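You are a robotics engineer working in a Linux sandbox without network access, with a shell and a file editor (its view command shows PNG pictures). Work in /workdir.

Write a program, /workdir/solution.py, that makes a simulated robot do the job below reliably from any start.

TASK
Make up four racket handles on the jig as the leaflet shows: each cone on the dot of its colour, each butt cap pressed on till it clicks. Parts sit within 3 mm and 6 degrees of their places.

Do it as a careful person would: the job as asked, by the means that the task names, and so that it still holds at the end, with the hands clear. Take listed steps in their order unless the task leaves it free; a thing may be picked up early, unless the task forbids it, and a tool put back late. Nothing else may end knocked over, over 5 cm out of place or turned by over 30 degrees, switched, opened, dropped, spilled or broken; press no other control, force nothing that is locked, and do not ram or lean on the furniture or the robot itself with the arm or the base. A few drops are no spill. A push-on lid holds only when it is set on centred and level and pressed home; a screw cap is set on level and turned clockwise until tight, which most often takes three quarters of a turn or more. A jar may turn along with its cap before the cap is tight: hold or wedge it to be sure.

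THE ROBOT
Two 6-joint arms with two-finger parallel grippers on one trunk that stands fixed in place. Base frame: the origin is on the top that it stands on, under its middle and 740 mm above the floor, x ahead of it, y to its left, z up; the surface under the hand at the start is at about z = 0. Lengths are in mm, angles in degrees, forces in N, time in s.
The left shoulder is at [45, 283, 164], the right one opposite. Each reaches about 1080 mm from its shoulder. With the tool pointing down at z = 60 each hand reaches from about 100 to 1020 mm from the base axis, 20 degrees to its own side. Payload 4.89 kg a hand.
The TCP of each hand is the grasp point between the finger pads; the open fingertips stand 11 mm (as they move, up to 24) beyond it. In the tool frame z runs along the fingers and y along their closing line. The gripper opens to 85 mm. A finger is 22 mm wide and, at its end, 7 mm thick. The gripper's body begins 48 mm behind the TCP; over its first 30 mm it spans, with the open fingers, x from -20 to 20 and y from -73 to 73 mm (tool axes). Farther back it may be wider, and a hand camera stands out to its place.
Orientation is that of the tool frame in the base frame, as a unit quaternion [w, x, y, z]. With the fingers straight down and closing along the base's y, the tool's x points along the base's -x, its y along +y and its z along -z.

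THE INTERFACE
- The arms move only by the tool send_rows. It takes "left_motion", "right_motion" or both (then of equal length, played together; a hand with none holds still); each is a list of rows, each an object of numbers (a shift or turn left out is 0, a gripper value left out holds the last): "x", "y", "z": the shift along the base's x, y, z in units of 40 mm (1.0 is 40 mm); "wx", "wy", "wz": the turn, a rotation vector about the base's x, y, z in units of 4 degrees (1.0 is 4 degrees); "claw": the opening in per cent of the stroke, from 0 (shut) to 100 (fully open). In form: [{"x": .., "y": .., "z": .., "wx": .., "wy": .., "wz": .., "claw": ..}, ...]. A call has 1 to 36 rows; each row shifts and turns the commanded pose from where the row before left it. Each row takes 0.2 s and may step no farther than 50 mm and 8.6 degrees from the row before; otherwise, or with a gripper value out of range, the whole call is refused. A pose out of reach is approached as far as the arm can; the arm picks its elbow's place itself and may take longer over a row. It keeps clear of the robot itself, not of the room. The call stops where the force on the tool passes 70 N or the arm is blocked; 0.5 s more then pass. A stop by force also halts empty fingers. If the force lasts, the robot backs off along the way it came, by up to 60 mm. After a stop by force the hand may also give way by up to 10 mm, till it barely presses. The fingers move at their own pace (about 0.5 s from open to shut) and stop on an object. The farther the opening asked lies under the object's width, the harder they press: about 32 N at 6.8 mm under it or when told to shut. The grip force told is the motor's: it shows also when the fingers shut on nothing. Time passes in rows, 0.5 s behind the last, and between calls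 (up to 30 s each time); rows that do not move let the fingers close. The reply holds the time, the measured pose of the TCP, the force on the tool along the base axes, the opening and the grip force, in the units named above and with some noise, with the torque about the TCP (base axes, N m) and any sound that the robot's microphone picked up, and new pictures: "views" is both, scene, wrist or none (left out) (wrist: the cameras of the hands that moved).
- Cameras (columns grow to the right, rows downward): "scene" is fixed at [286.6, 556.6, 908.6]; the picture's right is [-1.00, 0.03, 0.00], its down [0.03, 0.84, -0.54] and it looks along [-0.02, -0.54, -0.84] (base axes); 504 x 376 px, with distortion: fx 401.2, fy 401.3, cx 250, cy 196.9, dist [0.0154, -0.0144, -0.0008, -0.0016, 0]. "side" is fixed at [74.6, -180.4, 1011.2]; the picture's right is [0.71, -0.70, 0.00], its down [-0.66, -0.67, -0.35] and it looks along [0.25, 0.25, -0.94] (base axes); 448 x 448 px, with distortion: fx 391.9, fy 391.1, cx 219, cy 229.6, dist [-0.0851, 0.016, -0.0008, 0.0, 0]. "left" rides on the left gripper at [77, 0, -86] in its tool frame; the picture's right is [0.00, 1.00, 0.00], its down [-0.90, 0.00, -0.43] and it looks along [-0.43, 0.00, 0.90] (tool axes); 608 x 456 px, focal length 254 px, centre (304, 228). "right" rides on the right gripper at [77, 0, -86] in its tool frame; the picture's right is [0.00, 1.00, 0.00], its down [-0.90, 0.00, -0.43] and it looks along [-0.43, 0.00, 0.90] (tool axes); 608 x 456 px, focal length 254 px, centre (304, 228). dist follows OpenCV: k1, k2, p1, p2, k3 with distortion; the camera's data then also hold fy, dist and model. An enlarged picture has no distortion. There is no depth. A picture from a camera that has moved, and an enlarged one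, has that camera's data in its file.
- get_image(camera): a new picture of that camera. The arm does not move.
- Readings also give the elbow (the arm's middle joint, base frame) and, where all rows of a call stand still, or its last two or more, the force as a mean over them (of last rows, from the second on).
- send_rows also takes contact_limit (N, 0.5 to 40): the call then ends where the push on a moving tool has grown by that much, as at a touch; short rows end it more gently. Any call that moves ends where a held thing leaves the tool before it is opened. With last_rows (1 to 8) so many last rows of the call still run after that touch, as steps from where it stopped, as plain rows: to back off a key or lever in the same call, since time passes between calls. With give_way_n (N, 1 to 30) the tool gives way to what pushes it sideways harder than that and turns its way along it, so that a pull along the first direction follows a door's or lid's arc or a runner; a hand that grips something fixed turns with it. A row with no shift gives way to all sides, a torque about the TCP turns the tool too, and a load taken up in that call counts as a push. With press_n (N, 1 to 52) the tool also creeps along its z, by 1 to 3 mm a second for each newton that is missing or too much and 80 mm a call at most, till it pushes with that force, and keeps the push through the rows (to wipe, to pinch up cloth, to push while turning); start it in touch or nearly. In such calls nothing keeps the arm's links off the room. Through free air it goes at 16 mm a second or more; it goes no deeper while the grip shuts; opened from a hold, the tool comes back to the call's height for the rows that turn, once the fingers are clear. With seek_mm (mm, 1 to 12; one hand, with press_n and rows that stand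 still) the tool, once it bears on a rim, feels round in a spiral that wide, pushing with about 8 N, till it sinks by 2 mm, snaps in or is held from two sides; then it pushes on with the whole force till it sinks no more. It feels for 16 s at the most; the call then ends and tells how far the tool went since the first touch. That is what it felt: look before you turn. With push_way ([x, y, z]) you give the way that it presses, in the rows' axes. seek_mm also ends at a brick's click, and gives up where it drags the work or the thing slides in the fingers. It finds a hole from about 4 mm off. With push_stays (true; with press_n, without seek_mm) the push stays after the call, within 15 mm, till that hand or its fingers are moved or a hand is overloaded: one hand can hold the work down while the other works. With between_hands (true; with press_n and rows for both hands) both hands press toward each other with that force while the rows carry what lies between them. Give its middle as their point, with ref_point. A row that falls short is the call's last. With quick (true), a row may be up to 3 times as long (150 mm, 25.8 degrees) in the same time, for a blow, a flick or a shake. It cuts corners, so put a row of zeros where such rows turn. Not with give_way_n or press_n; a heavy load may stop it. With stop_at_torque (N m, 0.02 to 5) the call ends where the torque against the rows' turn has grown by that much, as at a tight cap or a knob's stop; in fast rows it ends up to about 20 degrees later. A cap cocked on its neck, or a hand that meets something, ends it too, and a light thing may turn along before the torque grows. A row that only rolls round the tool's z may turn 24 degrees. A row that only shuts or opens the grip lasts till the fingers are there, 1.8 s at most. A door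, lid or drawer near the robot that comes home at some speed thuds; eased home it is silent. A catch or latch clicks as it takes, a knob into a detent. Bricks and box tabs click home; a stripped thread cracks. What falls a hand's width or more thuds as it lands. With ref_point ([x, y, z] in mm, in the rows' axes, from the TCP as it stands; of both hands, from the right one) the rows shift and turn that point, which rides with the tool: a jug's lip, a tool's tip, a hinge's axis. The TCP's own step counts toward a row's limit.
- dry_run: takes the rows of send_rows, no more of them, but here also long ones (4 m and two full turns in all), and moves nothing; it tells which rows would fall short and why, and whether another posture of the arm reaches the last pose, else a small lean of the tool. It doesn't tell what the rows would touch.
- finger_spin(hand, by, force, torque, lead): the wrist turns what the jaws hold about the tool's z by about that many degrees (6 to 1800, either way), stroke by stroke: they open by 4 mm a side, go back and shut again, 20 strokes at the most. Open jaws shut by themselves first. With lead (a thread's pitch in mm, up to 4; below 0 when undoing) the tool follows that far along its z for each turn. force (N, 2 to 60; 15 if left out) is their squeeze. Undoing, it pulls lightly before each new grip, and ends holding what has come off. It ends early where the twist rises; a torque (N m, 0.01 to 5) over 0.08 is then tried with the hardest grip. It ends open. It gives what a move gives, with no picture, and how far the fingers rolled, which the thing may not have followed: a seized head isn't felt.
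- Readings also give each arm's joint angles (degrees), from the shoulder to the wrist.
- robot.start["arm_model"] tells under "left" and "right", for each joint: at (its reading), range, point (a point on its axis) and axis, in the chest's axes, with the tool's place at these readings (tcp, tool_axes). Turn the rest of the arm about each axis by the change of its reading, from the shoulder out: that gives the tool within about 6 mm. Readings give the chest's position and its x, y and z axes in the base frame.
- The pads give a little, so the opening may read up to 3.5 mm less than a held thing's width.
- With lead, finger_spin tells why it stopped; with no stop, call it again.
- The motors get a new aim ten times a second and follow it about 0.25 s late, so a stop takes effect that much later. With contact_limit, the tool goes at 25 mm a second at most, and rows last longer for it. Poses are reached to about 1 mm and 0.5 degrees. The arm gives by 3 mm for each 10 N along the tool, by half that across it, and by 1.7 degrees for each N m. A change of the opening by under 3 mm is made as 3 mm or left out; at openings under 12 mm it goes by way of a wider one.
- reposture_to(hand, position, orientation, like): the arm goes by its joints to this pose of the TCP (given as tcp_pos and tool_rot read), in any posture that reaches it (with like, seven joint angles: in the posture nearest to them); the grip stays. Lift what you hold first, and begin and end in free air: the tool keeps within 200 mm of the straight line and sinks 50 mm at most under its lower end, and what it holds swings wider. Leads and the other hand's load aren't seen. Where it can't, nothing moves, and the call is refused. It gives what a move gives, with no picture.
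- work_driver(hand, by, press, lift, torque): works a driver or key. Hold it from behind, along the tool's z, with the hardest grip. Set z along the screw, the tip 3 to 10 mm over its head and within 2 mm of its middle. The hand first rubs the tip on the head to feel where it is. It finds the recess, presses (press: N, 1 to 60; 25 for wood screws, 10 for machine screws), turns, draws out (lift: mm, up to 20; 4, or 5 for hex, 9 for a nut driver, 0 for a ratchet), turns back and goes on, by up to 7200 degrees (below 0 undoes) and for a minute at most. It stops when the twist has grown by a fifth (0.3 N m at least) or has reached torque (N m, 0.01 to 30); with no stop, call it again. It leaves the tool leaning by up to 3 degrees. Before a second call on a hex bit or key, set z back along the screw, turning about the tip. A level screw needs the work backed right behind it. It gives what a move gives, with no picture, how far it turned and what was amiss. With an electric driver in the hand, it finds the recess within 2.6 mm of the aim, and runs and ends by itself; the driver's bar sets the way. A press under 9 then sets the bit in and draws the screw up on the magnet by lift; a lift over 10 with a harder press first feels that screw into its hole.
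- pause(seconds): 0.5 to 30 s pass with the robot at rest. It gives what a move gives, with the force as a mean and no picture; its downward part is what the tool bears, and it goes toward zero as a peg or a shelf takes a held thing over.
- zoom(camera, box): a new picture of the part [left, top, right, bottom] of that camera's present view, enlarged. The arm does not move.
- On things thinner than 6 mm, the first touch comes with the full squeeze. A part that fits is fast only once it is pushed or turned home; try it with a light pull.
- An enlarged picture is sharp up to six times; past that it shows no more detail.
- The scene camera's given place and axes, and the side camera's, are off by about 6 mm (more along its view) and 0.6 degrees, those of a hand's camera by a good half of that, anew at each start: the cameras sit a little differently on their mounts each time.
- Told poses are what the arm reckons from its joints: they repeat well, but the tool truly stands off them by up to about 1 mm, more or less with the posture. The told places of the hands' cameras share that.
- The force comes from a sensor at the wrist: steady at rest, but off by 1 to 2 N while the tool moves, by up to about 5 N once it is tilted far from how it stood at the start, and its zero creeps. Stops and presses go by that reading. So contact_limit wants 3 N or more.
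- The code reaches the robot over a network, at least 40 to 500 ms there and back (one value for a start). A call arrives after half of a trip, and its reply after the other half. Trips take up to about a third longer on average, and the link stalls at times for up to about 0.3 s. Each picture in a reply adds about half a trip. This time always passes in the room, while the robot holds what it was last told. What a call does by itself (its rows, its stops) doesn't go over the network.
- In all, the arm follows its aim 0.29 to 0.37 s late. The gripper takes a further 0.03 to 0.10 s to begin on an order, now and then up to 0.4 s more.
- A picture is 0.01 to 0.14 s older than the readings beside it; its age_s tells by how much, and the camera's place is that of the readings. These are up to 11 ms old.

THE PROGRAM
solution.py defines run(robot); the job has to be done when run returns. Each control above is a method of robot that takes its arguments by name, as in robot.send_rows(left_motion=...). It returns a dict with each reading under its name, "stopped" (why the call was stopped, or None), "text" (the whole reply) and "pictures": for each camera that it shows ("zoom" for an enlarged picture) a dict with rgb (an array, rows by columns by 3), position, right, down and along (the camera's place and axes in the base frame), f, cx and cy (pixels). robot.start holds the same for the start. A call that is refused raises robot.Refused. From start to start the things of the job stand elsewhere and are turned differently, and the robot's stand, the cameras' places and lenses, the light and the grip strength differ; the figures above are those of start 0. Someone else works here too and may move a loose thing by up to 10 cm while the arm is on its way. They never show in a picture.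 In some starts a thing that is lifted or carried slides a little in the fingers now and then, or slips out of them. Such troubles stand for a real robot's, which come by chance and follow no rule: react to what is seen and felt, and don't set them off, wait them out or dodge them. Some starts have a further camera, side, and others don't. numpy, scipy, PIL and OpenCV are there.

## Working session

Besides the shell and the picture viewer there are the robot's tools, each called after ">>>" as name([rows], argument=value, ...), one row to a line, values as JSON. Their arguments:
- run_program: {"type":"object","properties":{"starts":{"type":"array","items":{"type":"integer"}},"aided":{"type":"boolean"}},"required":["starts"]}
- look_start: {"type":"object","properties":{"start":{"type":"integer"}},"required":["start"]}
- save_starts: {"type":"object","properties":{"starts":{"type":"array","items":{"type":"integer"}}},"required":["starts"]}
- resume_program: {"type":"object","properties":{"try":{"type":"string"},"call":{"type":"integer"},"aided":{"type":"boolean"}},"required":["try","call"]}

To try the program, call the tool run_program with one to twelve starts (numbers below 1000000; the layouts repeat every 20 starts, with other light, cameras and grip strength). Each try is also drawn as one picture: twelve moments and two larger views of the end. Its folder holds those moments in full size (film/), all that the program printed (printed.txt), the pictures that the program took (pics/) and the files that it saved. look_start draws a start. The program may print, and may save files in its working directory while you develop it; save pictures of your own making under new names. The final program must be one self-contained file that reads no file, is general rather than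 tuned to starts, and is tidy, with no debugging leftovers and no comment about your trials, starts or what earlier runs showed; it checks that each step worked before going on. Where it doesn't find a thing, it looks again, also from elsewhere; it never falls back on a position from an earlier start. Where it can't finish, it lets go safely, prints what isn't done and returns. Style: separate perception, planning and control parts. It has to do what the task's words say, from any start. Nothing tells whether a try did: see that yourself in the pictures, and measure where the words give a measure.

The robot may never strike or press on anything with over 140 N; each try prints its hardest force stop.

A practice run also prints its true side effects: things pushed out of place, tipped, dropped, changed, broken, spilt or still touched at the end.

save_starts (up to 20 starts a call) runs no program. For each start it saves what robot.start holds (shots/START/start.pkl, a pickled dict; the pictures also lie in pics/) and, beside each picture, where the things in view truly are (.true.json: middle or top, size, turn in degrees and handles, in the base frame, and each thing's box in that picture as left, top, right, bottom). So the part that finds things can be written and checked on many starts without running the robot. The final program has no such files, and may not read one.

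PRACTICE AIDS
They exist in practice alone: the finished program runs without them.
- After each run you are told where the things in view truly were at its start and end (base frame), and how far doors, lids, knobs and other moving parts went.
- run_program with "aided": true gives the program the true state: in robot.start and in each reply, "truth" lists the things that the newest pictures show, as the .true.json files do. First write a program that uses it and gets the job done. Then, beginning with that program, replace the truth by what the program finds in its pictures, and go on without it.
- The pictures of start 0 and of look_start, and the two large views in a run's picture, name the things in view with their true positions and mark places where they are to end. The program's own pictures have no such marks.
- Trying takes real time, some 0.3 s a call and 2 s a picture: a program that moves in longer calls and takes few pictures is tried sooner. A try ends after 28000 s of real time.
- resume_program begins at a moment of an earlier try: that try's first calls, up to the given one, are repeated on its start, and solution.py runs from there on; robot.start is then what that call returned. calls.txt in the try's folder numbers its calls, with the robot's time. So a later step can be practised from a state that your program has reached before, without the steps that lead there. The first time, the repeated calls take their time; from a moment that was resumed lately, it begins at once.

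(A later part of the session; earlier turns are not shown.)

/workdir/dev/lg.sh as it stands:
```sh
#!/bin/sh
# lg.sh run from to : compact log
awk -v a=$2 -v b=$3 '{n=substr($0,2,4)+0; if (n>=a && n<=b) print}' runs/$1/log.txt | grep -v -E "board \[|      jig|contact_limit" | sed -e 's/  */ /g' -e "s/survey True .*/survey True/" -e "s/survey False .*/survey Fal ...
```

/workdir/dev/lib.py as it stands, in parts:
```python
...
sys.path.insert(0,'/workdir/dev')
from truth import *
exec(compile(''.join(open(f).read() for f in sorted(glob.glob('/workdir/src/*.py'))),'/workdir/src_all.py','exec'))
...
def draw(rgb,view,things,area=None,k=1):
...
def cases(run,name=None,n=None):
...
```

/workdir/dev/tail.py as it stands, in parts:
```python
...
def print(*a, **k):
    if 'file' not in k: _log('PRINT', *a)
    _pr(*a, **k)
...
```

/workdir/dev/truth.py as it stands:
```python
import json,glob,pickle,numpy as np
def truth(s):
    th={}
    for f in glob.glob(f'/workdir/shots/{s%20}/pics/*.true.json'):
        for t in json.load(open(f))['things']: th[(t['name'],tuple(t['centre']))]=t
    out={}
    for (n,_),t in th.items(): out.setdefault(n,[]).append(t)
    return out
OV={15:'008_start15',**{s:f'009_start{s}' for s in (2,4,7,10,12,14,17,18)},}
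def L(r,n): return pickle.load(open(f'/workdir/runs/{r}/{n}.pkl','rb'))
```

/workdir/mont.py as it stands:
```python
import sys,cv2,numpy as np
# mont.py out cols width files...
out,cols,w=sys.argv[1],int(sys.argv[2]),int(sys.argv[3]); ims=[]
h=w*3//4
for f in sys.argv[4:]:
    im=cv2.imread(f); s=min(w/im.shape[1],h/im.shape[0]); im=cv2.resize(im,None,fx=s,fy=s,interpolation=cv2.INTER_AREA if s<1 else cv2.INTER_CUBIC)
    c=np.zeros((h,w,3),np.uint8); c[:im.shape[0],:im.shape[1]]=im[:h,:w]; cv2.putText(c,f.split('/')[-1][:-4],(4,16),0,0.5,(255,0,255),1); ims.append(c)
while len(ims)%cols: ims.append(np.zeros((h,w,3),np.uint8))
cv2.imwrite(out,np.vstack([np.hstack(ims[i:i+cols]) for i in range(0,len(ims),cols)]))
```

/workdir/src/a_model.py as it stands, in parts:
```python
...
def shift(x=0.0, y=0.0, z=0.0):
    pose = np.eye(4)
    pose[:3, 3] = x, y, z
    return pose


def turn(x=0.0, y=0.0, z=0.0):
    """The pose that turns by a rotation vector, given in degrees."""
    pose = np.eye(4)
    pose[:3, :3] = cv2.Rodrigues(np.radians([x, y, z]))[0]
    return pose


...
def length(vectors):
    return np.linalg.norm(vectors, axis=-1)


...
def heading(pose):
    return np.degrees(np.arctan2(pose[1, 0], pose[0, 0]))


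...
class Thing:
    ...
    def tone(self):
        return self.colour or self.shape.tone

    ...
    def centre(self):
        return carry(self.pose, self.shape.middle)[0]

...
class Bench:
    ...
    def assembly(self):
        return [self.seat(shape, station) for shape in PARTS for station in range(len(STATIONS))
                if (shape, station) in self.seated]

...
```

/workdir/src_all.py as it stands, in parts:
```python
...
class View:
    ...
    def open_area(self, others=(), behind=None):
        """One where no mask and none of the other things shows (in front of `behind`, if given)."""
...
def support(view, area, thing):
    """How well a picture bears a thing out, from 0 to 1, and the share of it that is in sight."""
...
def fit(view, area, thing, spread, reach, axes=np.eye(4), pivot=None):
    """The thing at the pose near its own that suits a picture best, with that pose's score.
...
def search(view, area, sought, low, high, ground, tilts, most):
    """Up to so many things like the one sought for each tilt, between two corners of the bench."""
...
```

View /workdir/v/a.png

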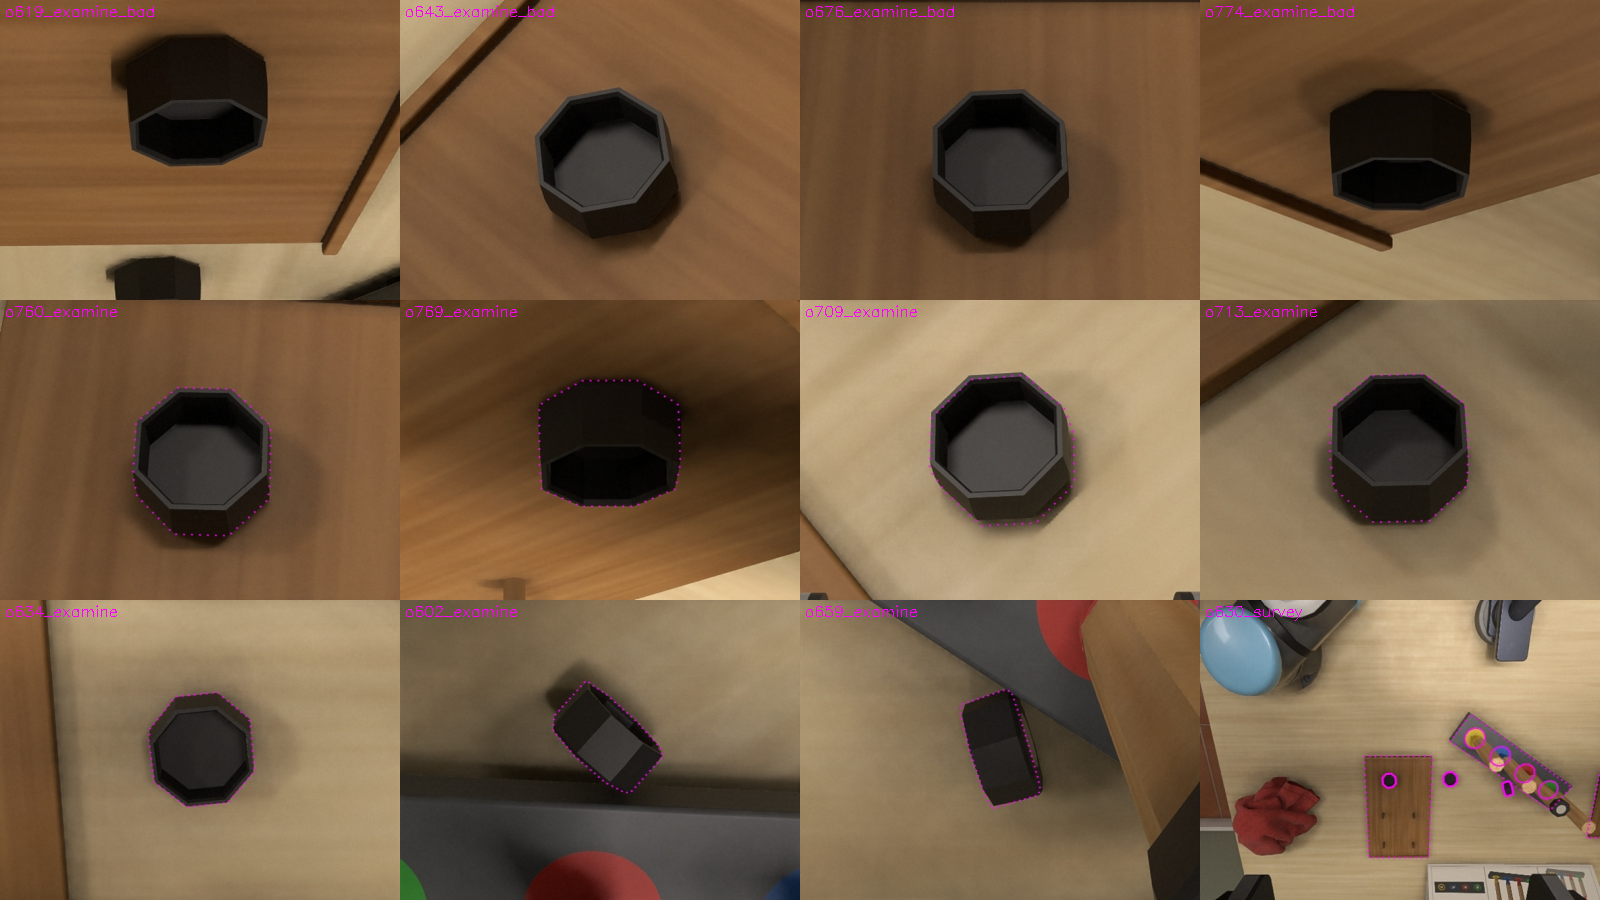

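```bash
cd /workdir && for s in 35 20; do n=$(grep "== butt cap" runs/018_start$s/log.txt | head -1 | cut -c2-5 | tr -dc 0-9); echo START $s; dev/lg.sh 018_start$s $n 1300 | grep -v -E "lower from|track|survey|seated|press_n|\] butt cap.*tilt [0-9][0-9]?$" | cut -c1-125 | awk '{sub(/ *[0-9]+s\]/,"]"); print}' | uniq | head -110; done
```

```text
START 35
[417] == butt cap 3
[420] plan left c3.6 g0 open44 lean0 pick2.1 [ 304.1 -309. 36.8]
[422] examine butt cap [ 303.2 -309.4 15.5] h-0.2 t0.0 s0.74 ERR [ 1.2 -0.4 -0.5] yaw -0.2 tilt 0
[424] plan left c3.0 g0 open44 lean0 pick2.1 [ 303.2 -309.4 36.8]
[432] DROP butt cap [ 345.9 -198.3 129.6]
[433] left {} [344.6, -202.2, 151.0] F [-0.2, 0.1, -0.5] w 51.6 ['heard: thud']
[433] PRINT Trouble: the butt cap has slipped out of the fingers
[445] butt cap [ 413.5 -136.4 10.6] h-19.4 t12.3 s0.77 ERR [-1.5 0.6 2.6] yaw 5.6 tilt 180
[445] == butt cap 2
[448] plan left c3.7 g0 open44 lean0 pick2.1 [ 355.3 -334.8 36.8]
[450] examine butt cap [ 354.2 -335.3 15.5] h23.2 t0.0 s0.74 ERR [ 1.2 -0.3 -0.5] yaw 0.2 tilt 0
[452] plan left c3.0 g0 open44 lean0 pick2.1 [ 354.2 -335.3 36.8]
[460] held butt cap [ 350.4 -101.7 283. ] h-64.3 t0.6 s0.92 ERR [ 1.4 -0.7 -1. ] yaw -0.3 tilt 0 moved [-0.9 0.1 1.6] [
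[463] lower True [350.1 -99.8 203.3] F [-0.1, 0.7, 1.1]
[479] == butt cap 1
[482] plan left c4.1 g0 open44 lean0 pick2.6 [ 358.1 -381.5 36.8]
[484] examine butt cap [ 358.4 -381.5 15.5] h-0.0 t0.0 s0.73 ERR [ 1.4 -0.5 -0.5] yaw -0.0 tilt 0
[486] plan left c3.6 g0 open44 lean0 pick2.6 [ 358.4 -381.5 36.8]
[493] DROP butt cap [ 374.6 -295.1 112.7]
[494] left {} [376.8, -292.2, 133.7] F [-0.3, 0.0, -0.7] w 51.6 ['heard: thud']
[494] PRINT Trouble: the butt cap has slipped out of the fingers
[506] butt cap [ 413.3 -136.5 10.8] h-157.6 t166.1 s0.96 ERR [-1.7 0.5 2.8] yaw 2.4 tilt 180
[506] == butt cap 0
[510] plan right c6.9 g0 open44 lean10 pick3.8 [ 373.6 -433.8 32.7]
[512] examine butt cap [ 369.8 -433.8 12.1] h-31.9 t17.4 s0.86 ERR [ 0.8 -0.8 0.1] yaw 3.1 tilt 18
[514] plan right c5.5 g0 open44 lean9 pick3.6 [ 372.8 -435.6 33.1]
[523] held butt cap [ 230.2 -177. 282.1] h116.5 t0.9 s1.00 ERR [ 0.2 0. -0.9] yaw 0.5 tilt 1 moved [ 0.6 -0.2 0.6] [-0.
[527] lower True [ 225.7 -161.1 203.7] F [0.2, 0.3, 2.6]
[545] == butt cap 3
[545] plan None
[550] examine butt cap [ 416.3 -137.9 7.5] h-159.3 t178.4 s0.97 ERR [ 1.3 -0.9 -0.5] yaw 0.7 tilt 180
[550] plan None
[554] examine butt cap [ 416.4 -137.9 7.7] h-159.3 t177.7 s0.97 ERR [ 1.4 -0.9 -0.3] yaw 0.7 tilt 180
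[554] plan None
[558] examine butt cap [ 416.5 -138.1 7.6] h-159.4 t177.9 s0.98 ERR [ 1.5 -1.1 -0.4] yaw 0.6 tilt 180
[558] plan None
[562] examine butt cap [ 416.4 -137.8 7.7] h-159.3 t177.8 s0.96 ERR [ 1.4 -0.8 -0.3] yaw 0.7 tilt 180
[562] plan None
[567] plan left c11.0 g0 open44 lean18 pick3.2 [ 350.8 -359.1 41.3]
[569] examine butt cap [ 357.7 -359.5 22.7] h-38.9 t87.3 s0.75 ERR [ 0.7 -0.5 -0.3] yaw -0.9 tilt 88
[571] plan left c2.7 g0 open44 lean3 pick1.3 [ 356.9 -358.8 44. ]
[573] examine butt cap [ 357.2 -358.9 21.8] h63.3 t88.1 s0.74 ERR [ 0.2 0.1 -1.2] yaw 11.3 tilt 88
[575] plan left c4.3 g0 open44 lean8 pick3.1 [ 355.8 -361.7 42.8]
[598] butt cap [ 413.5 -136.3 10.8] h-156.6 t165.8 s0.94 ERR [-1.5 0.7 2.8] yaw 3.4 tilt 180
[602] plan right c12.0 g0.5 open44 lean43 pick5.5 [ 338.4 -218. 34.4]
[604] examine butt cap [ 331.2 -214.3 14.4] h161.7 t88.0 s0.94 ERR [ 2.2 -1.3 -0.6] yaw 9.7 tilt 88
[606] plan right c11.5 g0 open44 lean43 pick6.1 [ 344. -221.2 29.9]
[614] held butt cap [ 432.3 -104.9 278.8] h116.6 t2.0 s0.85 ERR [ 1.3 -1.9 13.8] yaw 0.6 tilt 1 moved [-5.6 -0.2 -9.6] 
[619] lower False [412.6 -67.3 224.1] F [0.8, 0.4, 2.8]
[624] held butt cap [ 431.2 -101.5 255.5] h116.6 t4.8 s0.71 ERR [ 1.2 -1.5 -0.5] yaw -0.4 tilt 5 moved [ 9.3 -0.3 9.9] 
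[628] held butt cap [ 428.9 -100.1 272.9] h116.6 t0.2 s0.81 ERR [ 0.9 -1.1 -0.1] yaw -0.4 tilt 0 moved [-0.6 0.3 0.3] [
[631] lower True [413.1 -68.7 204.2] F [0.9, 1.0, 3.1]
[647] == butt cap 1
[647] plan None
[652] examine butt cap [ 416.5 -137.9 7.7] h-159.2 t177.8 s0.94 ERR [ 1.5 -0.9 -0.3] yaw 0.8 tilt 180
[652] plan None
[656] examine butt cap [ 416.5 -138. 7.8] h-159.2 t177.8 s0.96 ERR [ 1.5 -1. -0.2] yaw 0.8 tilt 180
[656] plan None
[660] examine butt cap [ 416.2 -138. 7.7] h-159.4 t177.7 s0.98 ERR [ 1.2 -1. -0.3] yaw 0.6 tilt 180
[660] plan None
[664] examine butt cap [ 416.5 -137.8 7.6] h-159.3 t178.1 s0.98 ERR [ 1.5 -0.8 -0.4] yaw 0.7 tilt 180
[664] plan None
[668] plan right c17.0 g1.2 open44 lean46 pick7.2 [ 421.3 -149.1 27.7]
[670] examine butt cap [ 416.7 -138.5 6.5] h-159.5 t179.5 s0.98 ERR [ 1.7 -1.5 -1.5] yaw 0.5 tilt 180
[673] plan right c16.3 g1.2 open44 lean45 pick8.4 [ 420.9 -149.5 27. ]
[675] examine TROUBLE the butt cap is not where it was
[675] PRINT Trouble: the butt cap is not where it was
[687] butt cap [ 413.3 -136.6 11. ] h20.4 t13.8 s0.77 ERR [-1.7 0.4 3. ] yaw 0.4 tilt 180
[687] == butt cap 1
[691] plan right c10.6 g0.8 open44 lean15 pick7.1 [ 410.1 -141.5 32.5]
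[693] examine butt cap [ 416. -137.9 6.8] h-159.6 t178.9 s0.97 ERR [ 1. -0.9 -1.2] yaw 0.4 tilt 180
[693] plan None
[699] examine butt cap [ 416.4 -137.7 7.6] h-159.2 t178.0 s0.96 ERR [ 1.4 -0.7 -0.4] yaw 0.8 tilt 180
[699] plan None
[703] examine butt cap [ 416.4 -137.9 7.7] h-159.4 t177.9 s0.98 ERR [ 1.4 -0.9 -0.3] yaw 0.6 tilt 180
[703] plan None
[707] examine butt cap [ 416.3 -137.9 7.6] h-159.3 t177.9 s0.97 ERR [ 1.3 -0.9 -0.4] yaw 0.7 tilt 180
[707] plan None
[711] plan right c17.0 g1.2 open44 lean46 pick7.3 [ 421.2 -149.3 27.7]
[713] examine butt cap [ 416.8 -138.7 6.6] h-159.3 t179.2 s0.94 ERR [ 1.8 -1.7 -1.4] yaw 0.7 tilt 180
[715] plan right c16.6 g1.2 open44 lean46 pick7.3 [ 421.2 -150. 26.8]
[742] plan right c12.7 g0.5 open44 lean48 pick6.2 [ 342.8 -216.5 33.8]
[744] examine butt cap [ 334. -211.7 14.2] h150.8 t87.9 s0.96 ERR [ 2. -0.7 -0.8] yaw -1.2 tilt 88
[744] plan None
[749] examine butt cap [ 333.3 -211.3 14.5] h162.3 t88.0 s1.00 ERR [ 1.3 -0.3 -0.5] yaw 10.3 tilt 88
[749] plan None
[752] plan right c3.0 g0 open44 lean2 pick2.0 [ 334. -211.5 35.8]
[754] examine butt cap [ 333.5 -211.6 15.6] h53.2 t90.1 s0.82 ERR [ 1.5 -0.6 0.6] yaw -8.8 tilt 88
[758] plan right c2.3 g0 open44 lean1 pick1.2 [ 333.8 -211.2 36.9]
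[760] examine butt cap [ 333.1 -211.1 14.4] h150.5 t87.9 s0.97 ERR [ 1.1 -0.1 -0.6] yaw -1.5 tilt 88
[763] plan right c3.1 g0 open44 lean2 pick2.0 [ 333.8 -211.5 35.7]
[765] examine butt cap [ 334.2 -212.4 13.7] h-105.8 t88.0 s0.78 ERR [ 2.2 -1.4 -1.3] yaw 12.2 tilt 88
[768] plan right c3.7 g0.5 open44 lean7 pick2.1 [ 340.1 -212.9 35. ]
[770] examine butt cap [ 333.2 -211.1 14.6] h-42.0 t87.8 s0.96 ERR [ 1.2 -0.1 -0.4] yaw -14.0 tilt 88
[773] plan right c3.0 g0 open44 lean2 pick1.9 [ 333.8 -211.7 35.9]
[773] PRINT Trouble: no steady look at the butt cap
[785] == butt cap 1
[789] plan right c12.8 g0.5 open44 lean48 pick6.2 [ 342.8 -216.6 33.8]
[791] examine butt cap [ 334.1 -211.6 14.2] h-39.6 t87.7 s0.93 ERR [ 2.1 -0.6 -0.8] yaw -11.6 tilt 88
[791] plan None
[796] examine butt cap [ 333.1 -211.3 14.5] h-16.5 t88.0 s1.00 ERR [ 1.1 -0.3 -0.5] yaw 11.5 tilt 88
[796] plan None
[799] plan right c3.0 g0 open44 lean2 pick2.1 [ 333.9 -211.6 35.8]
[801] examine butt cap [ 334. -212.4 14.1] h-112.3 t88.8 s0.74 ERR [ 2. -1.4 -0.9] yaw 5.7 tilt 88
[804] plan right c3.5 g0 open44 lean7 pick2.4 [ 335. -209.9 35.2]
[806] examine butt cap [ 333.1 -211. 14.6] h-42.2 t87.8 s0.96 ERR [ 1.1 -0. -0.4] yaw -14.2 tilt 88
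[809] plan right c2.9 g0 open44 lean2 pick1.8 [ 333.8 -211.6 35.9]
[811] examine butt cap [ 333.7 -212.1 14.6] h-120.0 t89.8 s0.81 ERR [ 1.7 -1.1 -0.4] yaw -2.0 tilt 88
[814] plan right c2.6 g0 open44 lean5 pick1.5 [ 334.6 -210.5 35.8]
[816] examine butt cap [ 333.2 -211.3 14.6] h146.4 t87.8 s0.93 ERR [ 1.2 -0.3 -0.4] yaw -5.6 tilt 88
START 20
[544] == butt cap 0
[547] plan left c4.4 g0.5 open44 lean0 pick2.3 [ 252. -266.6 36.8]
[549] examine butt cap [ 243.9 -265.2 14.9] h17.1 t7.5 s0.92 ERR [-0.1 -1.2 -1.1] yaw -0.9 tilt 0
[551] plan left c5.1 g0.5 open44 lean8 pick3.7 [ 247.9 -265.5 36.7]
[557] DROP butt cap [ 239.5 -122.8 105.1]
[558] PRINT Trouble: the butt cap has slipped out of the fingers
[571] == butt cap 1
[575] plan left c5.3 g0.5 open44 lean0 pick3.2 [ 380.5 -235.6 36.8]
[577] examine butt cap [ 382.6 -240.6 15. ] h-164.4 t11.6 s0.76 ERR [ 0.6 -1.6 -1. ] yaw -0.4 tilt 0
[579] plan left c6.9 g1.2 open44 lean8 pick4.0 [ 380.5 -236.5 38.2]
[587] held butt cap [268.1 31.1 280.9] h-44.6 t9.8 s0.97 ERR [ 0.1 -0.9 -1.1] yaw -0.6 tilt 11 moved [ 0.6 -0.1 2.2] [-
[591] held butt cap [265.6 38.4 283.9] h-45.2 t0.9 s0.99 ERR [ 0.6 -0.6 -1.1] yaw -0.2 tilt 1 moved [-0.4 0.2 0.3] [-0.
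[595] lower True [261.1 39.4 203.3] F [0.6, 0.2, 1.8]
[613] == butt cap 2
[616] plan left c3.8 g0 open44 lean0 pick2.1 [ 403.7 -263. 36.8]
[618] examine butt cap [ 403.8 -262.9 15.5] h28.2 t0.0 s0.93 ERR [-0.2 -0.9 -0.5] yaw 0.2 tilt 0
[620] plan left c3.3 g0 open44 lean0 pick2.2 [ 403.8 -262.9 36.8]
[628] DROP butt cap [ 354.8 -131.7 99.5]
[629] PRINT Trouble: the butt cap has slipped out of the fingers
[641] butt cap [ 331.6 -130.4 17.6] h173.4 t171.4 s1.00 ERR [1.6 0.6 1.6] yaw -2.6 tilt 180
[641] == butt cap 3
[644] plan left c5.4 g0.5 open44 lean0 pick3.2 [ 253.1 -143. 36.8]
[646] examine butt cap [ 244.3 -145.7 15.5] h18.4 t0.0 s0.99 ERR [-0.7 0.3 -0.5] yaw 0.4 tilt 0
[648] plan left c5.6 g0.5 open44 lean0 pick4.0 [ 250. -143.8 36.8]
[658] held butt cap [259.4 180. 282.8] h-0.2 t1.4 s0.97 ERR [ 0.4 0. -1.2] yaw -0.2 tilt 1 moved [-0. 0.2 1.6] [ 0.3 -0
[663] lower True [260.6 179.4 203.7] F [0.4, 0.3, 1.3]
[677] left {} [260.5, 179.9, 243.9] F [0.2, -0.4, -0.3] w 0.0 ['heard: snap']
[679] == butt cap 0
[679] plan None
[684] examine butt cap [ 291.3 -100.9 14.7] h173.6 t90.4 s0.87 ERR [-0.7 -0.9 -0.3] yaw 6.6 tilt 88
[684] plan None
[688] examine butt cap [ 291.1 -101. 14.8] h-3.0 t89.3 s0.84 ERR [-0.9 -1. -0.2] yaw 10.0 tilt 88
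[688] plan None
[692] plan left c7.9 g2.0 open39 lean4 pick5.3 [293.8 -95.2 36. ]
[694] examine butt cap [ 291. -100.6 14.8] h31.9 t92.4 s0.91 ERR [-1. -0.6 -0.2] yaw -0.1 tilt 88
[698] plan left c9.4 g2.0 open39 lean3 pick6.7 [291.3 -95.4 36.4]
[700] examine butt cap [ 291.5 -100.4 14.7] h83.8 t87.8 s0.99 ERR [-0.5 -0.4 -0.3] yaw 6.8 tilt 88
[703] plan left c5.1 g0.5 open44 lean2 pick4.3 [292.8 -95.4 36.2]
[710] left {} [360.0, 65.4, 95.9] F [0.1, 0.0, -0.3] w 0.0 stopped in row 6 (left hand): the held thing left the tool; 
[710] PRINT Trouble: the butt cap has slipped out of the fingers
[722] butt cap [ 329.1 -129.7 15.5] h3.3 t0.0 s0.80 ERR [-0.9 1.3 -0.5] yaw 7.3 tilt 180
[722] butt cap [387.3 179.7 7.5] h-12.1 t0.0 s0.79 ERR [-0.7 -0.3 -0.5] yaw 1.9 tilt 180
[722] == butt cap 2
[726] plan right c3.5 g0 open44 lean0 pick2.1 [387.3 179.7 28.8]
[728] examine butt cap [388.8 180.9 6.2] h-149.4 t178.6 s1.00 ERR [ 0.8 0.9 -1.8] yaw -0.4 tilt 180
[728] plan None
[735] plan left c5.8 g0 open44 lean0 pick2.2 [ 329.1 -129.7 36.8]
[737] examine butt cap [ 329.7 -131. 14.3] h175.6 t179.2 s0.97 ERR [-0.3 -0. -1.7] yaw -0.4 tilt 180
[737] plan None
[739] plan left c17.2 g1.2 open44 lean46 pick7.4 [399.5 187.1 26.3]
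[741] examine butt cap [388.9 179.8 6.3] h-149.5 t179.3 s0.97 ERR [ 0.9 -0.2 -1.7] yaw -0.5 tilt 180
[743] plan left c16.6 g1.2 open44 lean44 pick7.1 [399. 185.7 26.8]
[766] butt cap [ 331.5 -130.2 17.6] h174.4 t171.6 s1.00 ERR [1.5 0.8 1.6] yaw -1.6 tilt 180
[771] plan right c12.5 g0.5 open44 lean48 pick6.2 [364.3 103.3 33.7]
[773] examine butt cap [361. 90.6 13.5] h87.6 t51.8 s0.74 ERR [-0. -0.4 -1.5] yaw -2.4 tilt 88
[775] plan right c7.0 g0 open44 lean22 pick3.2 [361.4 98.5 33.3]
[777] examine butt cap [360.5 87. 8.9] h-144.5 t175.2 s0.77 ERR [-0.5 -4. -6.1] yaw -9.5 tilt 88
[777] plan None
[783] examine butt cap [361.6 91.9 14.7] h89.2 t87.4 s0.89 ERR [ 0.6 0.9 -0.3] yaw -0.8 tilt 88
[783] plan None
[787] plan right c1.8 g0 open44 lean3 pick1.3 [361.6 92.8 36. ]
[789] examine butt cap [361.7 91.9 14.5] h90.7 t88.0 s1.00 ERR [ 0.7 0.9 -0.5] yaw 0.7 tilt 88
[791] plan right c1.5 g0 open44 lean2 pick1.3 [361.7 92.7 35.8]
[813] butt cap [ 331.4 -130.1 17.7] h175.2 t170.9 s1.00 ERR [1.4 0.9 1.7] yaw -0.8 tilt 180
[817] plan left c11.7 g0.5 open44 lean43 pick5.3 [357.7 21. 34.4]
[819] examine butt cap [358.4 30.3 14.1] h-83.9 t88.1 s1.00 ERR [-0.6 -0.7 -0.9] yaw 6.1 tilt 88
[821] plan left c11.8 g0 open44 lean43 pick6.5 [358.3 15.8 29.7]
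[829] held butt cap [294.9 109.9 267.1] h179.8 t2.6 s0.72 ERR [-5.1 -0.1 -2.9] yaw -0.2 tilt 1 moved [-2.1 -0.2 3.9] [-
[832] lower False [260.8 109.2 211.2] F [0.6, 2.4, 0.8]
[837] held butt cap [261.4 146.9 266.1] h-89.9 t1.4 s0.84 ERR [ 0.4 -9.1 -2.9] yaw 0.1 tilt 3 moved [-2.5 0.1 3.3] [ 0.
[846] lower False [255.6 109.3 211.5] F [2.0, 0.6, 2.4]
[851] held butt cap [260.1 157.8 270.8] h-90.0 t5.0 s0.87 ERR [ 0.1 -1.2 -0.2] yaw -0.0 tilt 2 moved [ 4.1 0.6 -7.4] [ 
[860] lower False [257.6 107.3 208.5] F [1.2, 0.2, 0.7]
[865] held butt cap [257.9 140.9 268.6] h-90.3 t5.2 s0.89 ERR [-0.1 -8.1 -3.4] yaw -0.3 tilt 4 moved [-3.8 -0.6 6.7] [-
[869] held butt cap [260.1 153.7 267.9] h-89.5 t1.5 s0.80 ERR [ 0.1 -4.3 -2.1] yaw -0.5 tilt 2 moved [ 2.4 1. -3.1] [ 0
[875] lower True [261.5 108.3 203.8] F [1.3, 0.7, 3.3]
[889] left {} [258.9, 111.6, 244.1] F [0.1, 0.3, -1.2] w 0.0 ['heard: snap']
[891] == butt cap 0
[891] plan None
[896] examine butt cap [ 329.5 -131.1 15.2] h175.6 t179.0 s0.94 ERR [-0.5 -0.1 -0.8] yaw -0.4 tilt 180
[896] plan None
[900] examine butt cap [ 329.4 -130.9 15.2] h175.7 t179.0 s0.97 ERR [-0.6 0.1 -0.8] yaw -0.3 tilt 180
[900] plan None
[903] plan left c17.9 g1.2 open44 lean46 pick8.5 [ 337.5 -140.1 35.4]
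[905] examine butt cap [ 329.5 -131.2 14. ] h175.7 t178.5 s0.97 ERR [-0.5 -0.2 -2. ] yaw -0.3 tilt 180
[907] plan left c17.3 g1.2 open44 lean44 pick8.2 [ 337. -139.7 34.7]
[935] plan right c11.7 g0.5 open44 lean43 pick5.5 [364. 70.3 34.2]
[937] examine butt cap [361.3 61.4 14. ] h86.1 t86.2 s0.88 ERR [ 0.3 2.4 -1. ] yaw -3.9 tilt 88
[939] plan right c11.2 g0.5 open44 lean41 pick5.2 [361.2 70.9 34. ]
[943] DROP butt cap [361. 61.5 101.2]
[944] PRINT Trouble: the butt cap has slipped out of the fingers
[958] == butt cap 0
[961] plan right c4.2 g0 open44 lean0 pick2.7 [365.8 24. 28.8]
[963] examine butt cap [363.1 24.1 7.5] h2.1 t0.0 s1.00 ERR [ 0.1 1.1 -0.5] yaw 0.1 tilt 0
[965] plan right c3.6 g0 open44 lean0 pick2.7 [363.1 24.1 28.8]
[974] held butt cap [259.8 -29.6 282.5] h-45.5 t1.2 s1.00 ERR [ 0.8 0.4 -0.5] yaw -0.5 tilt 1 moved [-0.1 -0.1 2.1] [-0
[977] lower True [260.4 -29. 203.5] F [1.3, 0.3, 0.9]
[998] PRINT All four handles are made up.
```

```bash
cd /workdir && for s in 20 35 30; do echo START $s; grep -E "handle \[|== handle|DROP|plan (left|right)|lower" runs/018_start$s/log.txt | awk '/== handle/{f=1} f' | grep -v -E "\]       handle|butt cap|track" | sed -e 's/  */ /g' | awk '{sub(/ *[0-9]+s\]/,"]"); print}' | cut -c1-170 | head -48 | grep -v "lower from" | tail -32; done; d=runs/018_start20;  python mont.py v/a.png 4 400 $d/o829_held.jpg $d/o837_held.jpg $d/o851_held.jpg $d/o865_held.jpg runs/018_start35/o614_held.jpg runs/018_start35/o624_held.jpg runs/018_start35/o422_examine.jpg runs/018_start35/o450_examine.jpg $d/o773_examine.jpg $d/o777_examine.jpg $d/o577_examine.jpg runs/018_start35/o765_examine.jpg
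```

```text
START 20
[331] plan left c2.7 g0 open39 lean1 pick1.1 [369.1 380.8 148.2]
[333] examine handle [370.1 381. 83. ] h0.1 t0.0 s0.94 ERR [ 0.1 -0. -0. ] yaw 0.1 tilt 0
[335] plan left c1.5 g0 open39 lean0 pick1.1 [370.1 381. 148.2]
[346] held handle [259.9 111.4 222.4] h0.2 t0.5 s0.90 ERR [-0.1 -0.6 -0.6] yaw 0.2 tilt 1 moved [-0.2 -0. 1.8] [-0.4 -0.3 0.1]
[351] lower True [260. 109.9 63. ] F [0.2, 0.1, 1.5]
[355] seated handle [259.5 109.4 138.6] h89.7 t0.0 s1.00 ERR [-0.5 -0.6 -0.4] yaw -0.3 tilt 0 off [-0.2 -0.5 -0.4]
[355] == handle 3
[357] plan left c1.8 g0 open39 lean0 pick1.1 [370.2 309.3 148.2]
[359] examine handle [370.3 308.4 83. ] h-0.2 t0.0 s0.92 ERR [ 0.3 -0.6 -0. ] yaw -0.2 tilt 0
[361] plan left c1.4 g0 open39 lean0 pick1.1 [370.3 308.4 148.2]
[369] held handle [260.8 181.2 223.4] h44.9 t0.2 s0.98 ERR [ 0.8 0.2 -0.6] yaw -0.1 tilt 0 moved [-1. -0.1 1. ] [-0. 0.1 0. ]
[373] lower True [260.5 179.8 63. ] F [0.1, -0.1, 1.1]
[377] seated handle [260.3 179.4 138.7] h89.8 t0.1 s1.00 ERR [ 0.3 -0.6 -0.3] yaw -0.2 tilt 0 off [ 0.4 -0.4 -0.3]
[377] == handle 1
[382] examine handle [267. 382.2 15.6] h171.4 t90.0 s0.93 ERR [ 1. 0.2 -4.4] yaw -10.6 tilt 90
[387] plan right c8.7 g1.2 open39 lean0 pick4.6 [268.8 331.2 38.8]
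[389] examine handle [266.8 385.1 15.2] h-112.7 t90.2 s0.92 ERR [ 0.8 3.1 -4.8] yaw 20.3 tilt 90
[404] == handle 1
[408] examine handle [267.2 383. 16.8] h-107.9 t88.8 s0.96 ERR [ 1.2 1. -3.2] yaw -19.9 tilt 90
[411] plan right c5.9 g1.2 open39 lean1 pick3.7 [269. 332.5 41. ]
[413] examine handle [266.2 383.8 15.3] h-101.0 t88.1 s0.81 ERR [ 0.2 1.8 -4.7] yaw -13.0 tilt 90
[415] plan right c6.1 g1.2 open39 lean2 pick4.0 [268. 333.6 40.1]
[444] plan right c12.5 g0.5 open39 lean45 pick6.4 [ 538.6 -301.2 29.5]
[446] examine handle [ 568.4 -356.4 12.6] h127.6 t88.8 s0.96 ERR [0.4 1.6 0.6] yaw 7.6 tilt 90
[448] plan right c11.1 g0.5 open39 lean44 pick6.0 [ 536.3 -299.6 31.1]
[455] DROP handle [ 445.4 -202.2 80.6]
[469] == handle 1
[474] examine handle [ 430.6 -211.1 21.3] h-96.2 t90.8 s0.95 ERR [ 0.6 -0.1 -0.7] yaw -11.2 tilt 92
[477] plan right c3.9 g0.5 open39 lean1 pick2.1 [ 381.3 -171.4 38.6]
[479] examine handle [ 430.1 -211.1 21.3] h-64.7 t91.0 s0.93 ERR [ 0.1 -0.1 -0.7] yaw 20.3 tilt 92
[481] plan right c3.8 g0.5 open39 lean1 pick2.1 [ 380.7 -171.5 38.4]
[509] plan right c12.5 g0.5 open39 lean45 pick6.4 [ 540.1 -303.8 29.6]
START 35
[275] examine handle [442.3 225.7 83. ] h-5.1 t0.0 s0.96 ERR [ 0.3 -0.3 -0. ] yaw -0.1 tilt 0
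[277] plan right c1.5 g0 open39 lean0 pick1.1 [442.3 225.7 148.2]
[284] DROP handle [368.7 120.1 174.6]
[298] == handle 1
[301] plan right c2.0 g0 open39 lean1 pick1.1 [433.7 156.1 148.2]
[303] examine handle [435.7 154. 83. ] h38.1 t0.0 s0.98 ERR [ 0.7 -1. -0. ] yaw 0.1 tilt 0
[305] plan right c1.5 g0 open39 lean0 pick1.1 [435.7 154. 148.2]
[317] held handle [ 287.4 -129.1 223.7] h26.5 t0.5 s0.92 ERR [ 0.4 -1.1 -0.3] yaw 0.5 tilt 0 moved [-0.1 -1.3 -0.3] [-0.3 -0.3 0.1]
[321] lower True [ 287.5 -129.9 64. ] F [0.2, 0.5, 0.6]
[325] seated handle [ 287.5 -130.4 139.1] h27.1 t0.1 s1.00 ERR [ 0.5 -1.4 0.1] yaw 0.1 tilt 0 off [ 0.1 -0.1 0.1]
[325] == handle 0
[327] plan right c2.2 g0 open39 lean1 pick1.1 [363. 232.5 148.2]
[329] examine handle [364. 232.2 83. ] h40.0 t0.0 s0.95 ERR [ 1. -0.8 -0. ] yaw -0.0 tilt 0
[331] plan right c1.6 g0 open39 lean0 pick1.1 [364. 232.2 148.2]
[340] held handle [ 226.1 -161.3 221.5] h71.4 t0.2 s0.98 ERR [ 1.1 -0.3 -1.5] yaw 0.4 tilt 0 moved [-0.7 -0.7 2.9] [ 0.1 -0. 0. ]
[344] lower True [ 224.5 -161.5 63.1] F [-0.2, 0.5, 0.9]
[348] seated handle [ 224.8 -161.1 138.5] h26.9 t0.1 s1.00 ERR [ 0.8 -1.1 -0.5] yaw 0.9 tilt 0 off [ 0.2 -0.1 -0.5]
[348] == handle 2
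[355] plan left c21.2 g5.2 open39 lean45 pick8.7 [397.1 179.5 40.7]
[357] examine handle [393.7 167.9 16. ] h-24.4 t90.1 s0.90 ERR [-0.3 -0.1 -4. ] yaw -13.4 tilt 90
[359] plan left c20.2 g5.2 open39 lean45 pick10.3 [395.9 179.9 36.7]
[365] DROP handle [374.3 41.2 87.5]
[378] == handle 2
[381] plan right c16.6 g4.5 open39 lean46 pick6.7 [397. 51.8 29. ]
[383] examine handle [397.6 42. 12.2] h95.1 t88.3 s0.97 ERR [ 0.6 -0. 0.2] yaw 6.1 tilt 90
[385] plan right c13.8 g0.5 open39 lean43 pick8.8 [398.9 107.1 31.3]
[387] examine handle [397.9 43.1 14.4] h89.3 t87.4 s0.88 ERR [0.9 1.1 2.4] yaw 0.3 tilt 90
[389] plan right c12.3 g0.5 open39 lean42 pick7.1 [399.2 107.9 34.4]
[398] held handle [345.6 -88.3 217.2] h-63.4 t1.3 s0.89 ERR [-0.4 -0.3 0.2] yaw -0.4 tilt 2 moved [-2.3 0.4 3.9] [ 0.2 1.5 -0.3]
[402] lower True [348.8 -99. 63.7] F [-0.7, 0.1, -1.4]
[406] seated handle [348.8 -98.1 139. ] h27.1 t0.3 s0.70 ERR [-0.2 -0.1 -0. ] yaw 0.1 tilt 0 off [-0.1 0.2 -0. ]
[420] plan left c3.6 g0 open44 lean0 pick2.1 [ 304.1 -309. 36.8]
START 30
[356] examine handle [347.1 301.9 83. ] h-0.7 t0.0 s0.95 ERR [-0.9 -1.1 -0. ] yaw 0.3 tilt 0
[358] plan left c1.6 g0 open39 lean0 pick1.1 [347.1 301.9 148.2]
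[365] DROP handle [355.7 286.5 176.8]
[378] == handle 2
[381] plan left c2.6 g0 open39 lean1 pick1.1 [423.6 379.4 148.2]
[383] examine handle [423.4 378.2 83. ] h1.7 t0.0 s0.98 ERR [-0.6 -0.8 -0. ] yaw 0.7 tilt 0
[385] plan left c1.5 g0 open39 lean0 pick1.1 [423.4 378.2 148.2]
[394] held handle [300.8 83.5 223.3] h-78.3 t0.4 s0.99 ERR [-0.2 -0.5 -0.7] yaw 0.7 tilt 0 moved [-1.4 -0.5 0.6] [ 0.1 0.2 -0. ]
[399] lower True [301.4 83.3 63.5] F [-0.7, 0.0, 1.1]
[403] seated handle [301.5 83.4 138.7] h56.8 t0.1 s1.00 ERR [-0.5 0.4 -0.3] yaw 0.8 tilt 0 off [ 0.4 0.1 -0.3]
[403] == handle 3
[405] plan left c1.8 g0 open39 lean2 pick1.1 [426.8 306.6 148.2]
[407] examine handle [426.5 306.4 83. ] h42.1 t0.0 s0.92 ERR [-1.5 -0.6 -0. ] yaw 0.1 tilt 0
[409] plan left c1.4 g0 open39 lean0 pick1.1 [426.5 306.4 148.2]
[417] held handle [338.3 140.4 223.6] h-77.7 t0.5 s0.98 ERR [-0.7 -0.6 -0.4] yaw 0.3 tilt 1 moved [-0.8 -0.7 0.7] [ 0.1 -0. -0.2]
[421] lower True [340. 141.8 63.3] F [-0.6, -0.4, 1.0]
[425] seated handle [339.9 141.4 138.8] h57.1 t0.1 s1.00 ERR [-0.1 -0.6 -0.2] yaw 0.1 tilt 0 off [ 0.3 0.3 -0.2]
[425] == handle 0
[429] plan left c18.0 g2.7 open34 lean44 pick10.1 [298.3 220.4 41.4]
[431] examine handle [343.3 272.6 19.9] h-43.4 t90.0 s0.94 ERR [-0.7 -0.4 -0.1] yaw -3.4 tilt 90
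[433] plan left c17.9 g2.7 open34 lean45 pick10.5 [298.5 219.9 40.6]
[441] DROP handle [303.6 257.4 132.8]
[455] == handle 0
[459] examine handle [209.4 315.2 11.8] h17.8 t89.3 s0.93 ERR [ 0.4 0.2 -0.2] yaw -14.2 tilt 90
[465] plan left c14.0 g0.5 open39 lean44 pick6.5 [195.1 251.4 29.7]
[467] examine handle [207.7 313.9 12.7] h47.6 t88.3 s0.97 ERR [-1.3 -1.1 0.7] yaw 15.6 tilt 90
[470] plan left c11.3 g0.5 open39 lean43 pick5.9 [193.2 250.4 31.7]
[472] examine handle [207.9 312.8 12.3] h13.8 t90.2 s0.90 ERR [-1.1 -2.2 0.3] yaw -18.2 tilt 90
[474] plan left c11.8 g0.5 open39 lean45 pick6.6 [193.1 248.8 29.2]
[483] held handle [216.4 -44.2 215.3] h-123.7 t0.5 s0.99 ERR [-0.6 -0.2 0.3] yaw 0.3 tilt 1 moved [-2.4 -0.7 1.4] [-0.2 0.6 0.1]
[487] lower True [223.5 -34.6 63.9] F [-1.3, 1.5, 2.0]
[491] seated handle [223.5 -34.7 138.9] h56.3 t0.1 s0.99 ERR [-1.5 -0.7 -0.1] yaw -0.7 tilt 0 off [ 0.6 -0.3 -0.1]
```

View /workdir/v/a.png

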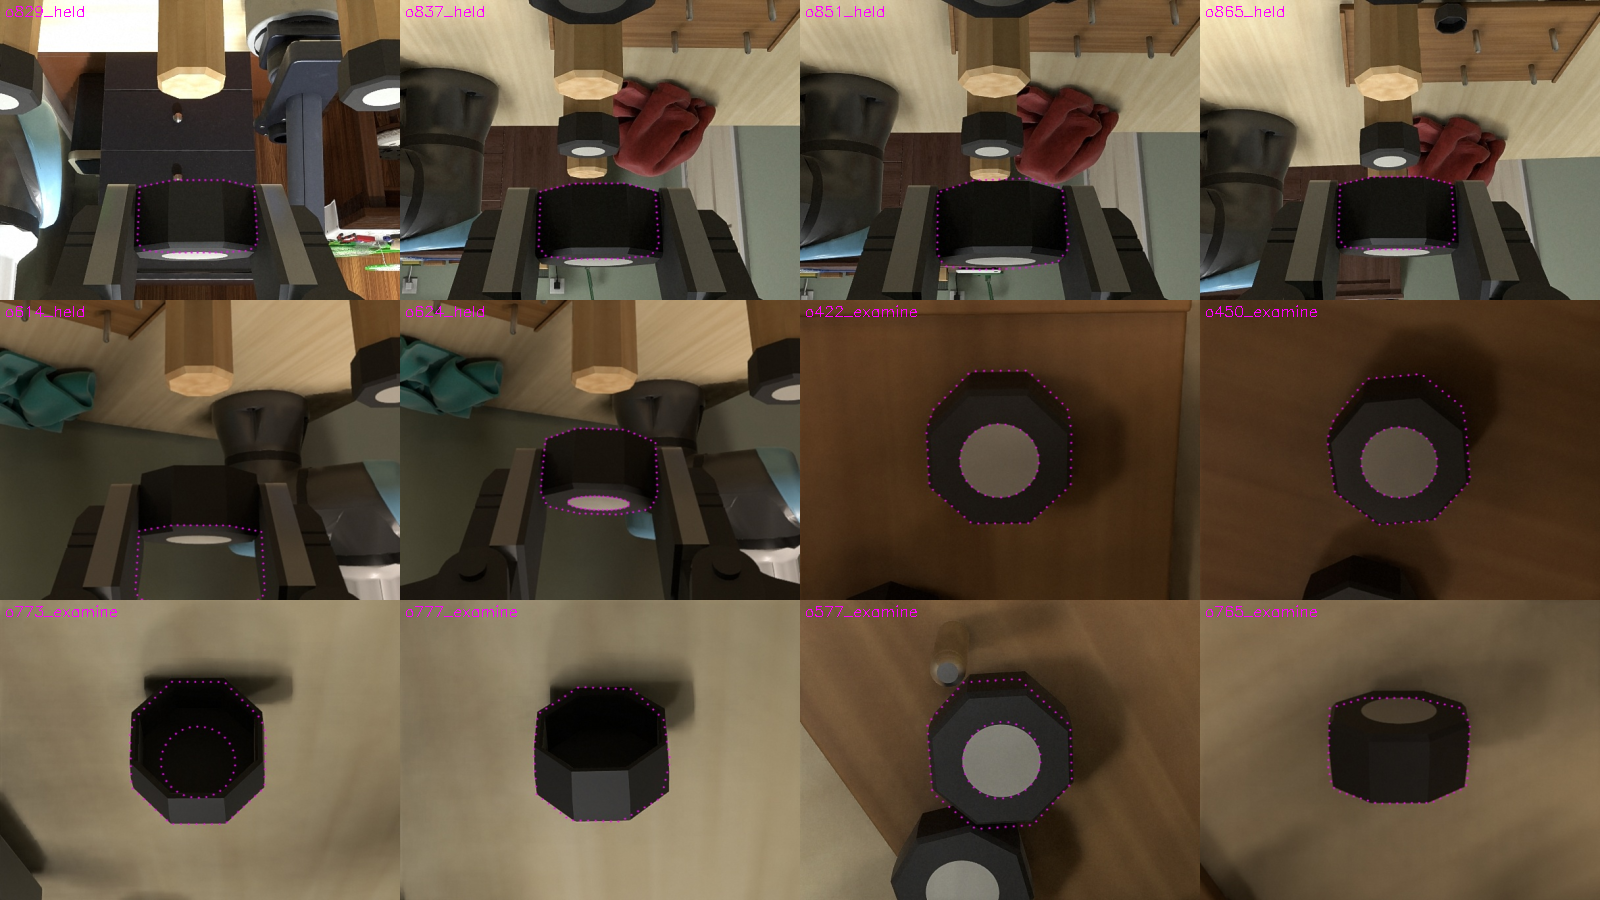

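```bash
cd /workdir && export OMP_NUM_THREADS=1 && cat dev/reg.py; cat > dev/q5.py <<'E'
from lib import *
for run,n in (('018_start30',619),('018_start30',643),('018_start30',676),('018_start30',774),('018_start30',873),('018_start35',675)):
  for name,n,a,tr in cases(run,'examine',n):
    v,part,b=a
    k=min((k for k in tr if k['name']=='butt cap'),key=lambda k:length(part.centre-k['centre']))
    print(run,n,'prior',part.centre,round(part.tilt),k['centre'],k['yaw'],k['tilt'])
    area=v.open_area([o for o in b.loose+b.assembly() if o is not part],part)
    t=replace(part,pose=shift(*k['centre'])@shift(z=-.5)@turn(z=k['yaw'])@turn(y=180)@shift(z=-7.5))
    f=fit(v,area,t,(3,3,0,0,0,10),2); print('   from truth',f.centre,f.score,support(v,area,f))
    for x in search(v,area,part,part.centre[:2]-10,part.centre[:2]+10,b.ground,[0,22,90,180],1): print('   ',x.centre,round(x.tilt),round(heading(x.pose)),round(x.score,2))
    cv2.imwrite(f'v/f{n}.png',np.hstack([draw(v.rgb,v,[f],area),cv2.cvtColor((v.tone('dark')*255).astype(np.uint8),cv2.COLOR_GRAY2BGR)]))
E
python dev/q5.py; python mont.py v/a.png 2 800 v/f619.png v/f643.png v/f676.png v/f774.png v/f873.png v/f675.png
```

```text
from lib import *
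from multiprocessing import Pool
NM={'cone':'handle cone','handle':'wooden handle','butt cap':'butt cap','jig':'handle jig'}
def err(th,truth):
    c=[k for k in truth if k['name']==NM.get(th.shape.name,th.shape.name)]
    if not c: return None,None
    w=np.array([1,1,th.shape in PARTS]); k=min(c,key=lambda k:length((th.centre-k['centre'])*w)); return length((th.centre-k['centre'])*w),k
def one(run):
    out=[];S={}
    for name,n,a,truth in cases(run):
        if name not in KINDS: continue
        try:
            if name=='track':
                view,th,others,g=a; e0,_=err(th,truth)
                b=Bench(); b.boards=BO.get(run,[]); g=flat if g[1]=='flat' else b.ground
                ok=track(view,th,others,g)
                if not ok:
                    if e0 is not None and e0<5: out.append(f'{n} track MISS {th.label}')
                    continue
                res=[th]
            elif name=='examine':
                BO[run]=a[2].boards; examine(*a); res=[a[1]]
            elif name=='find_held':
                r=find_held(*a); res=[replace(r,pose=a[2]@r.pose)]
            elif name=='find_seated': res=[find_seated(*a)]
            elif name=='survey':
                ok=survey(*a); BO[run]=a[1].boards; res=[a[1].jig]+a[1].boards+a[1].loose
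                if not ok or len(a[1].boards)<2: out.append(f'{n} survey INCOMPLETE {len(a[1].loose)} {len(a[1].boards)}')
        except Trouble as e: out.append(f'{n} {name} TROUBLE {e}'); continue
        for th in res:
            e,k=err(th,truth)
            if e is None: continue
            S.setdefault((name,th.shape.name),[]).append((e,th.score))
            if e>{'survey':9,'track':6}.get(name,3) or th.score<.55: out.append(f"{n} {name} {th.label} e{e:.1f} s{th.score:.2f} t{th.tilt:.0f}/{k['tilt']}")
    return run,out,S
BO={}
KINDS=sys.argv[2].split(',') if len(sys.argv)>2 else ('track','examine','find_held','find_seated','survey')
if __name__=='__main__':
    cv2.setNumThreads(1)
    runs=sorted(f.split('/')[-2] for f in glob.glob(f'runs/{sys.argv[1]}*/cases.pkl') if '016_start27' not in f); A={}
    for run,out,S in Pool(2).imap(one,runs):
        print(run,'; '.join(out)); sys.stdout.flush()
        for k,v in S.items(): A.setdefault(k,[]).extend(v)
    for k in sorted(A):
        v=np.array(A[k]); print(k,len(v),'err',np.percentile(v[:,0],(50,95,100)).round(1),'score',np.percentile(v[:,1],(0,5,50)))
018_start30 619 prior [ 321.5  -200.63   17.56] 171 [323.0, -216.0, 16.0] -87.0 180
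   from truth [ 323.82 -218.64   15.5 ] 0.5 (np.float64(0.5), np.float64(1.0))
    [ 320.79 -192.17   15.5 ] 0 -4 0.23
    [ 321.27 -193.3    15.5 ] 0 92 0.29
    [ 322.55 -206.82   24.72] 112 -97 0.29
    [ 322.14 -201.92   17.96] 170 176 0.39
018_start30 643 prior [ 325.19 -218.3    22.46] 145 [323.0, -216.0, 16.0] -87.0 180
   from truth [ 319.5  -214.59   15.5 ] 0.4636363636363636 (np.float64(0.4636363636363636), np.float64(1.0))
    [ 327.41 -219.1    22.27] 33 9 0.39
    [ 328.61 -220.13   23.47] 39 -45 0.41
    [ 325.72 -219.56   23.36] 86 -174 0.43
    [ 326.86 -218.63   19.29] 163 -178 0.43
018_start30 676 prior [ 325.06 -216.66   21.84] 146 [323.0, -216.0, 16.0] -87.0 180
   from truth [ 325.4  -216.54   15.5 ] 0.5769230769860573 (np.float64(0.5769230769860573), np.float64(1.0))
    [ 326.57 -216.11   21.94] 30 4 0.36
    [ 327.2  -215.31   21.72] 28 2 0.31
    [ 325.88 -215.45   22.71] 89 123 0.43
    [ 322.52 -216.87   22.93] 135 -177 0.53
018_start30 774 prior [ 324.56 -213.67   16.62] 175 [323.0, -216.0, 16.0] -87.0 180
   from truth [ 323.53 -214.92   15.5 ] 0.4 (np.float64(0.4), np.float64(1.0))
    [ 322.85 -216.03   15.5 ] 0 2 0.38
    [ 326.08 -214.89   18.52] 12 -155 0.27
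    [ 312.69 -227.71   24.2 ] 115 75 0.17
    [ 323.95 -214.63   15.65] 179 -178 0.38
018_start30 873 prior [ 324.23 -215.56   21.32] 153 [323.0, -216.0, 16.0] -87.0 180
   from truth [ 324.29 -214.93   15.5 ] 0.5636363636363636 (np.float64(0.5636363636363636), np.float64(1.0))
    [ 324.71 -213.47   21.8 ] 29 -5 0.31
    [ 326.03 -213.54   20.42] 21 49 0.26
    [ 325.5  -215.11   22.95] 87 -105 0.41
    [ 322.26 -217.2    22.68] 138 175 0.54
018_start35 675 prior [ 421.06 -147.27    9.78] 171 [415.0, -137.0, 8.0] 155.0 180
   from truth [ 417.71 -140.87    7.5 ] 0.7531870332349241 (np.float64(0.7531870332349241), np.float64(1.0))
    [ 417.68 -140.9     7.5 ] 0 22 0.55
    [ 419.66 -141.42    7.5 ] 0 124 0.66
    [ 423.25 -154.88   16.82] 104 -71 0.46
    [ 418.12 -142.25    7.99] 178 -158 0.72
```

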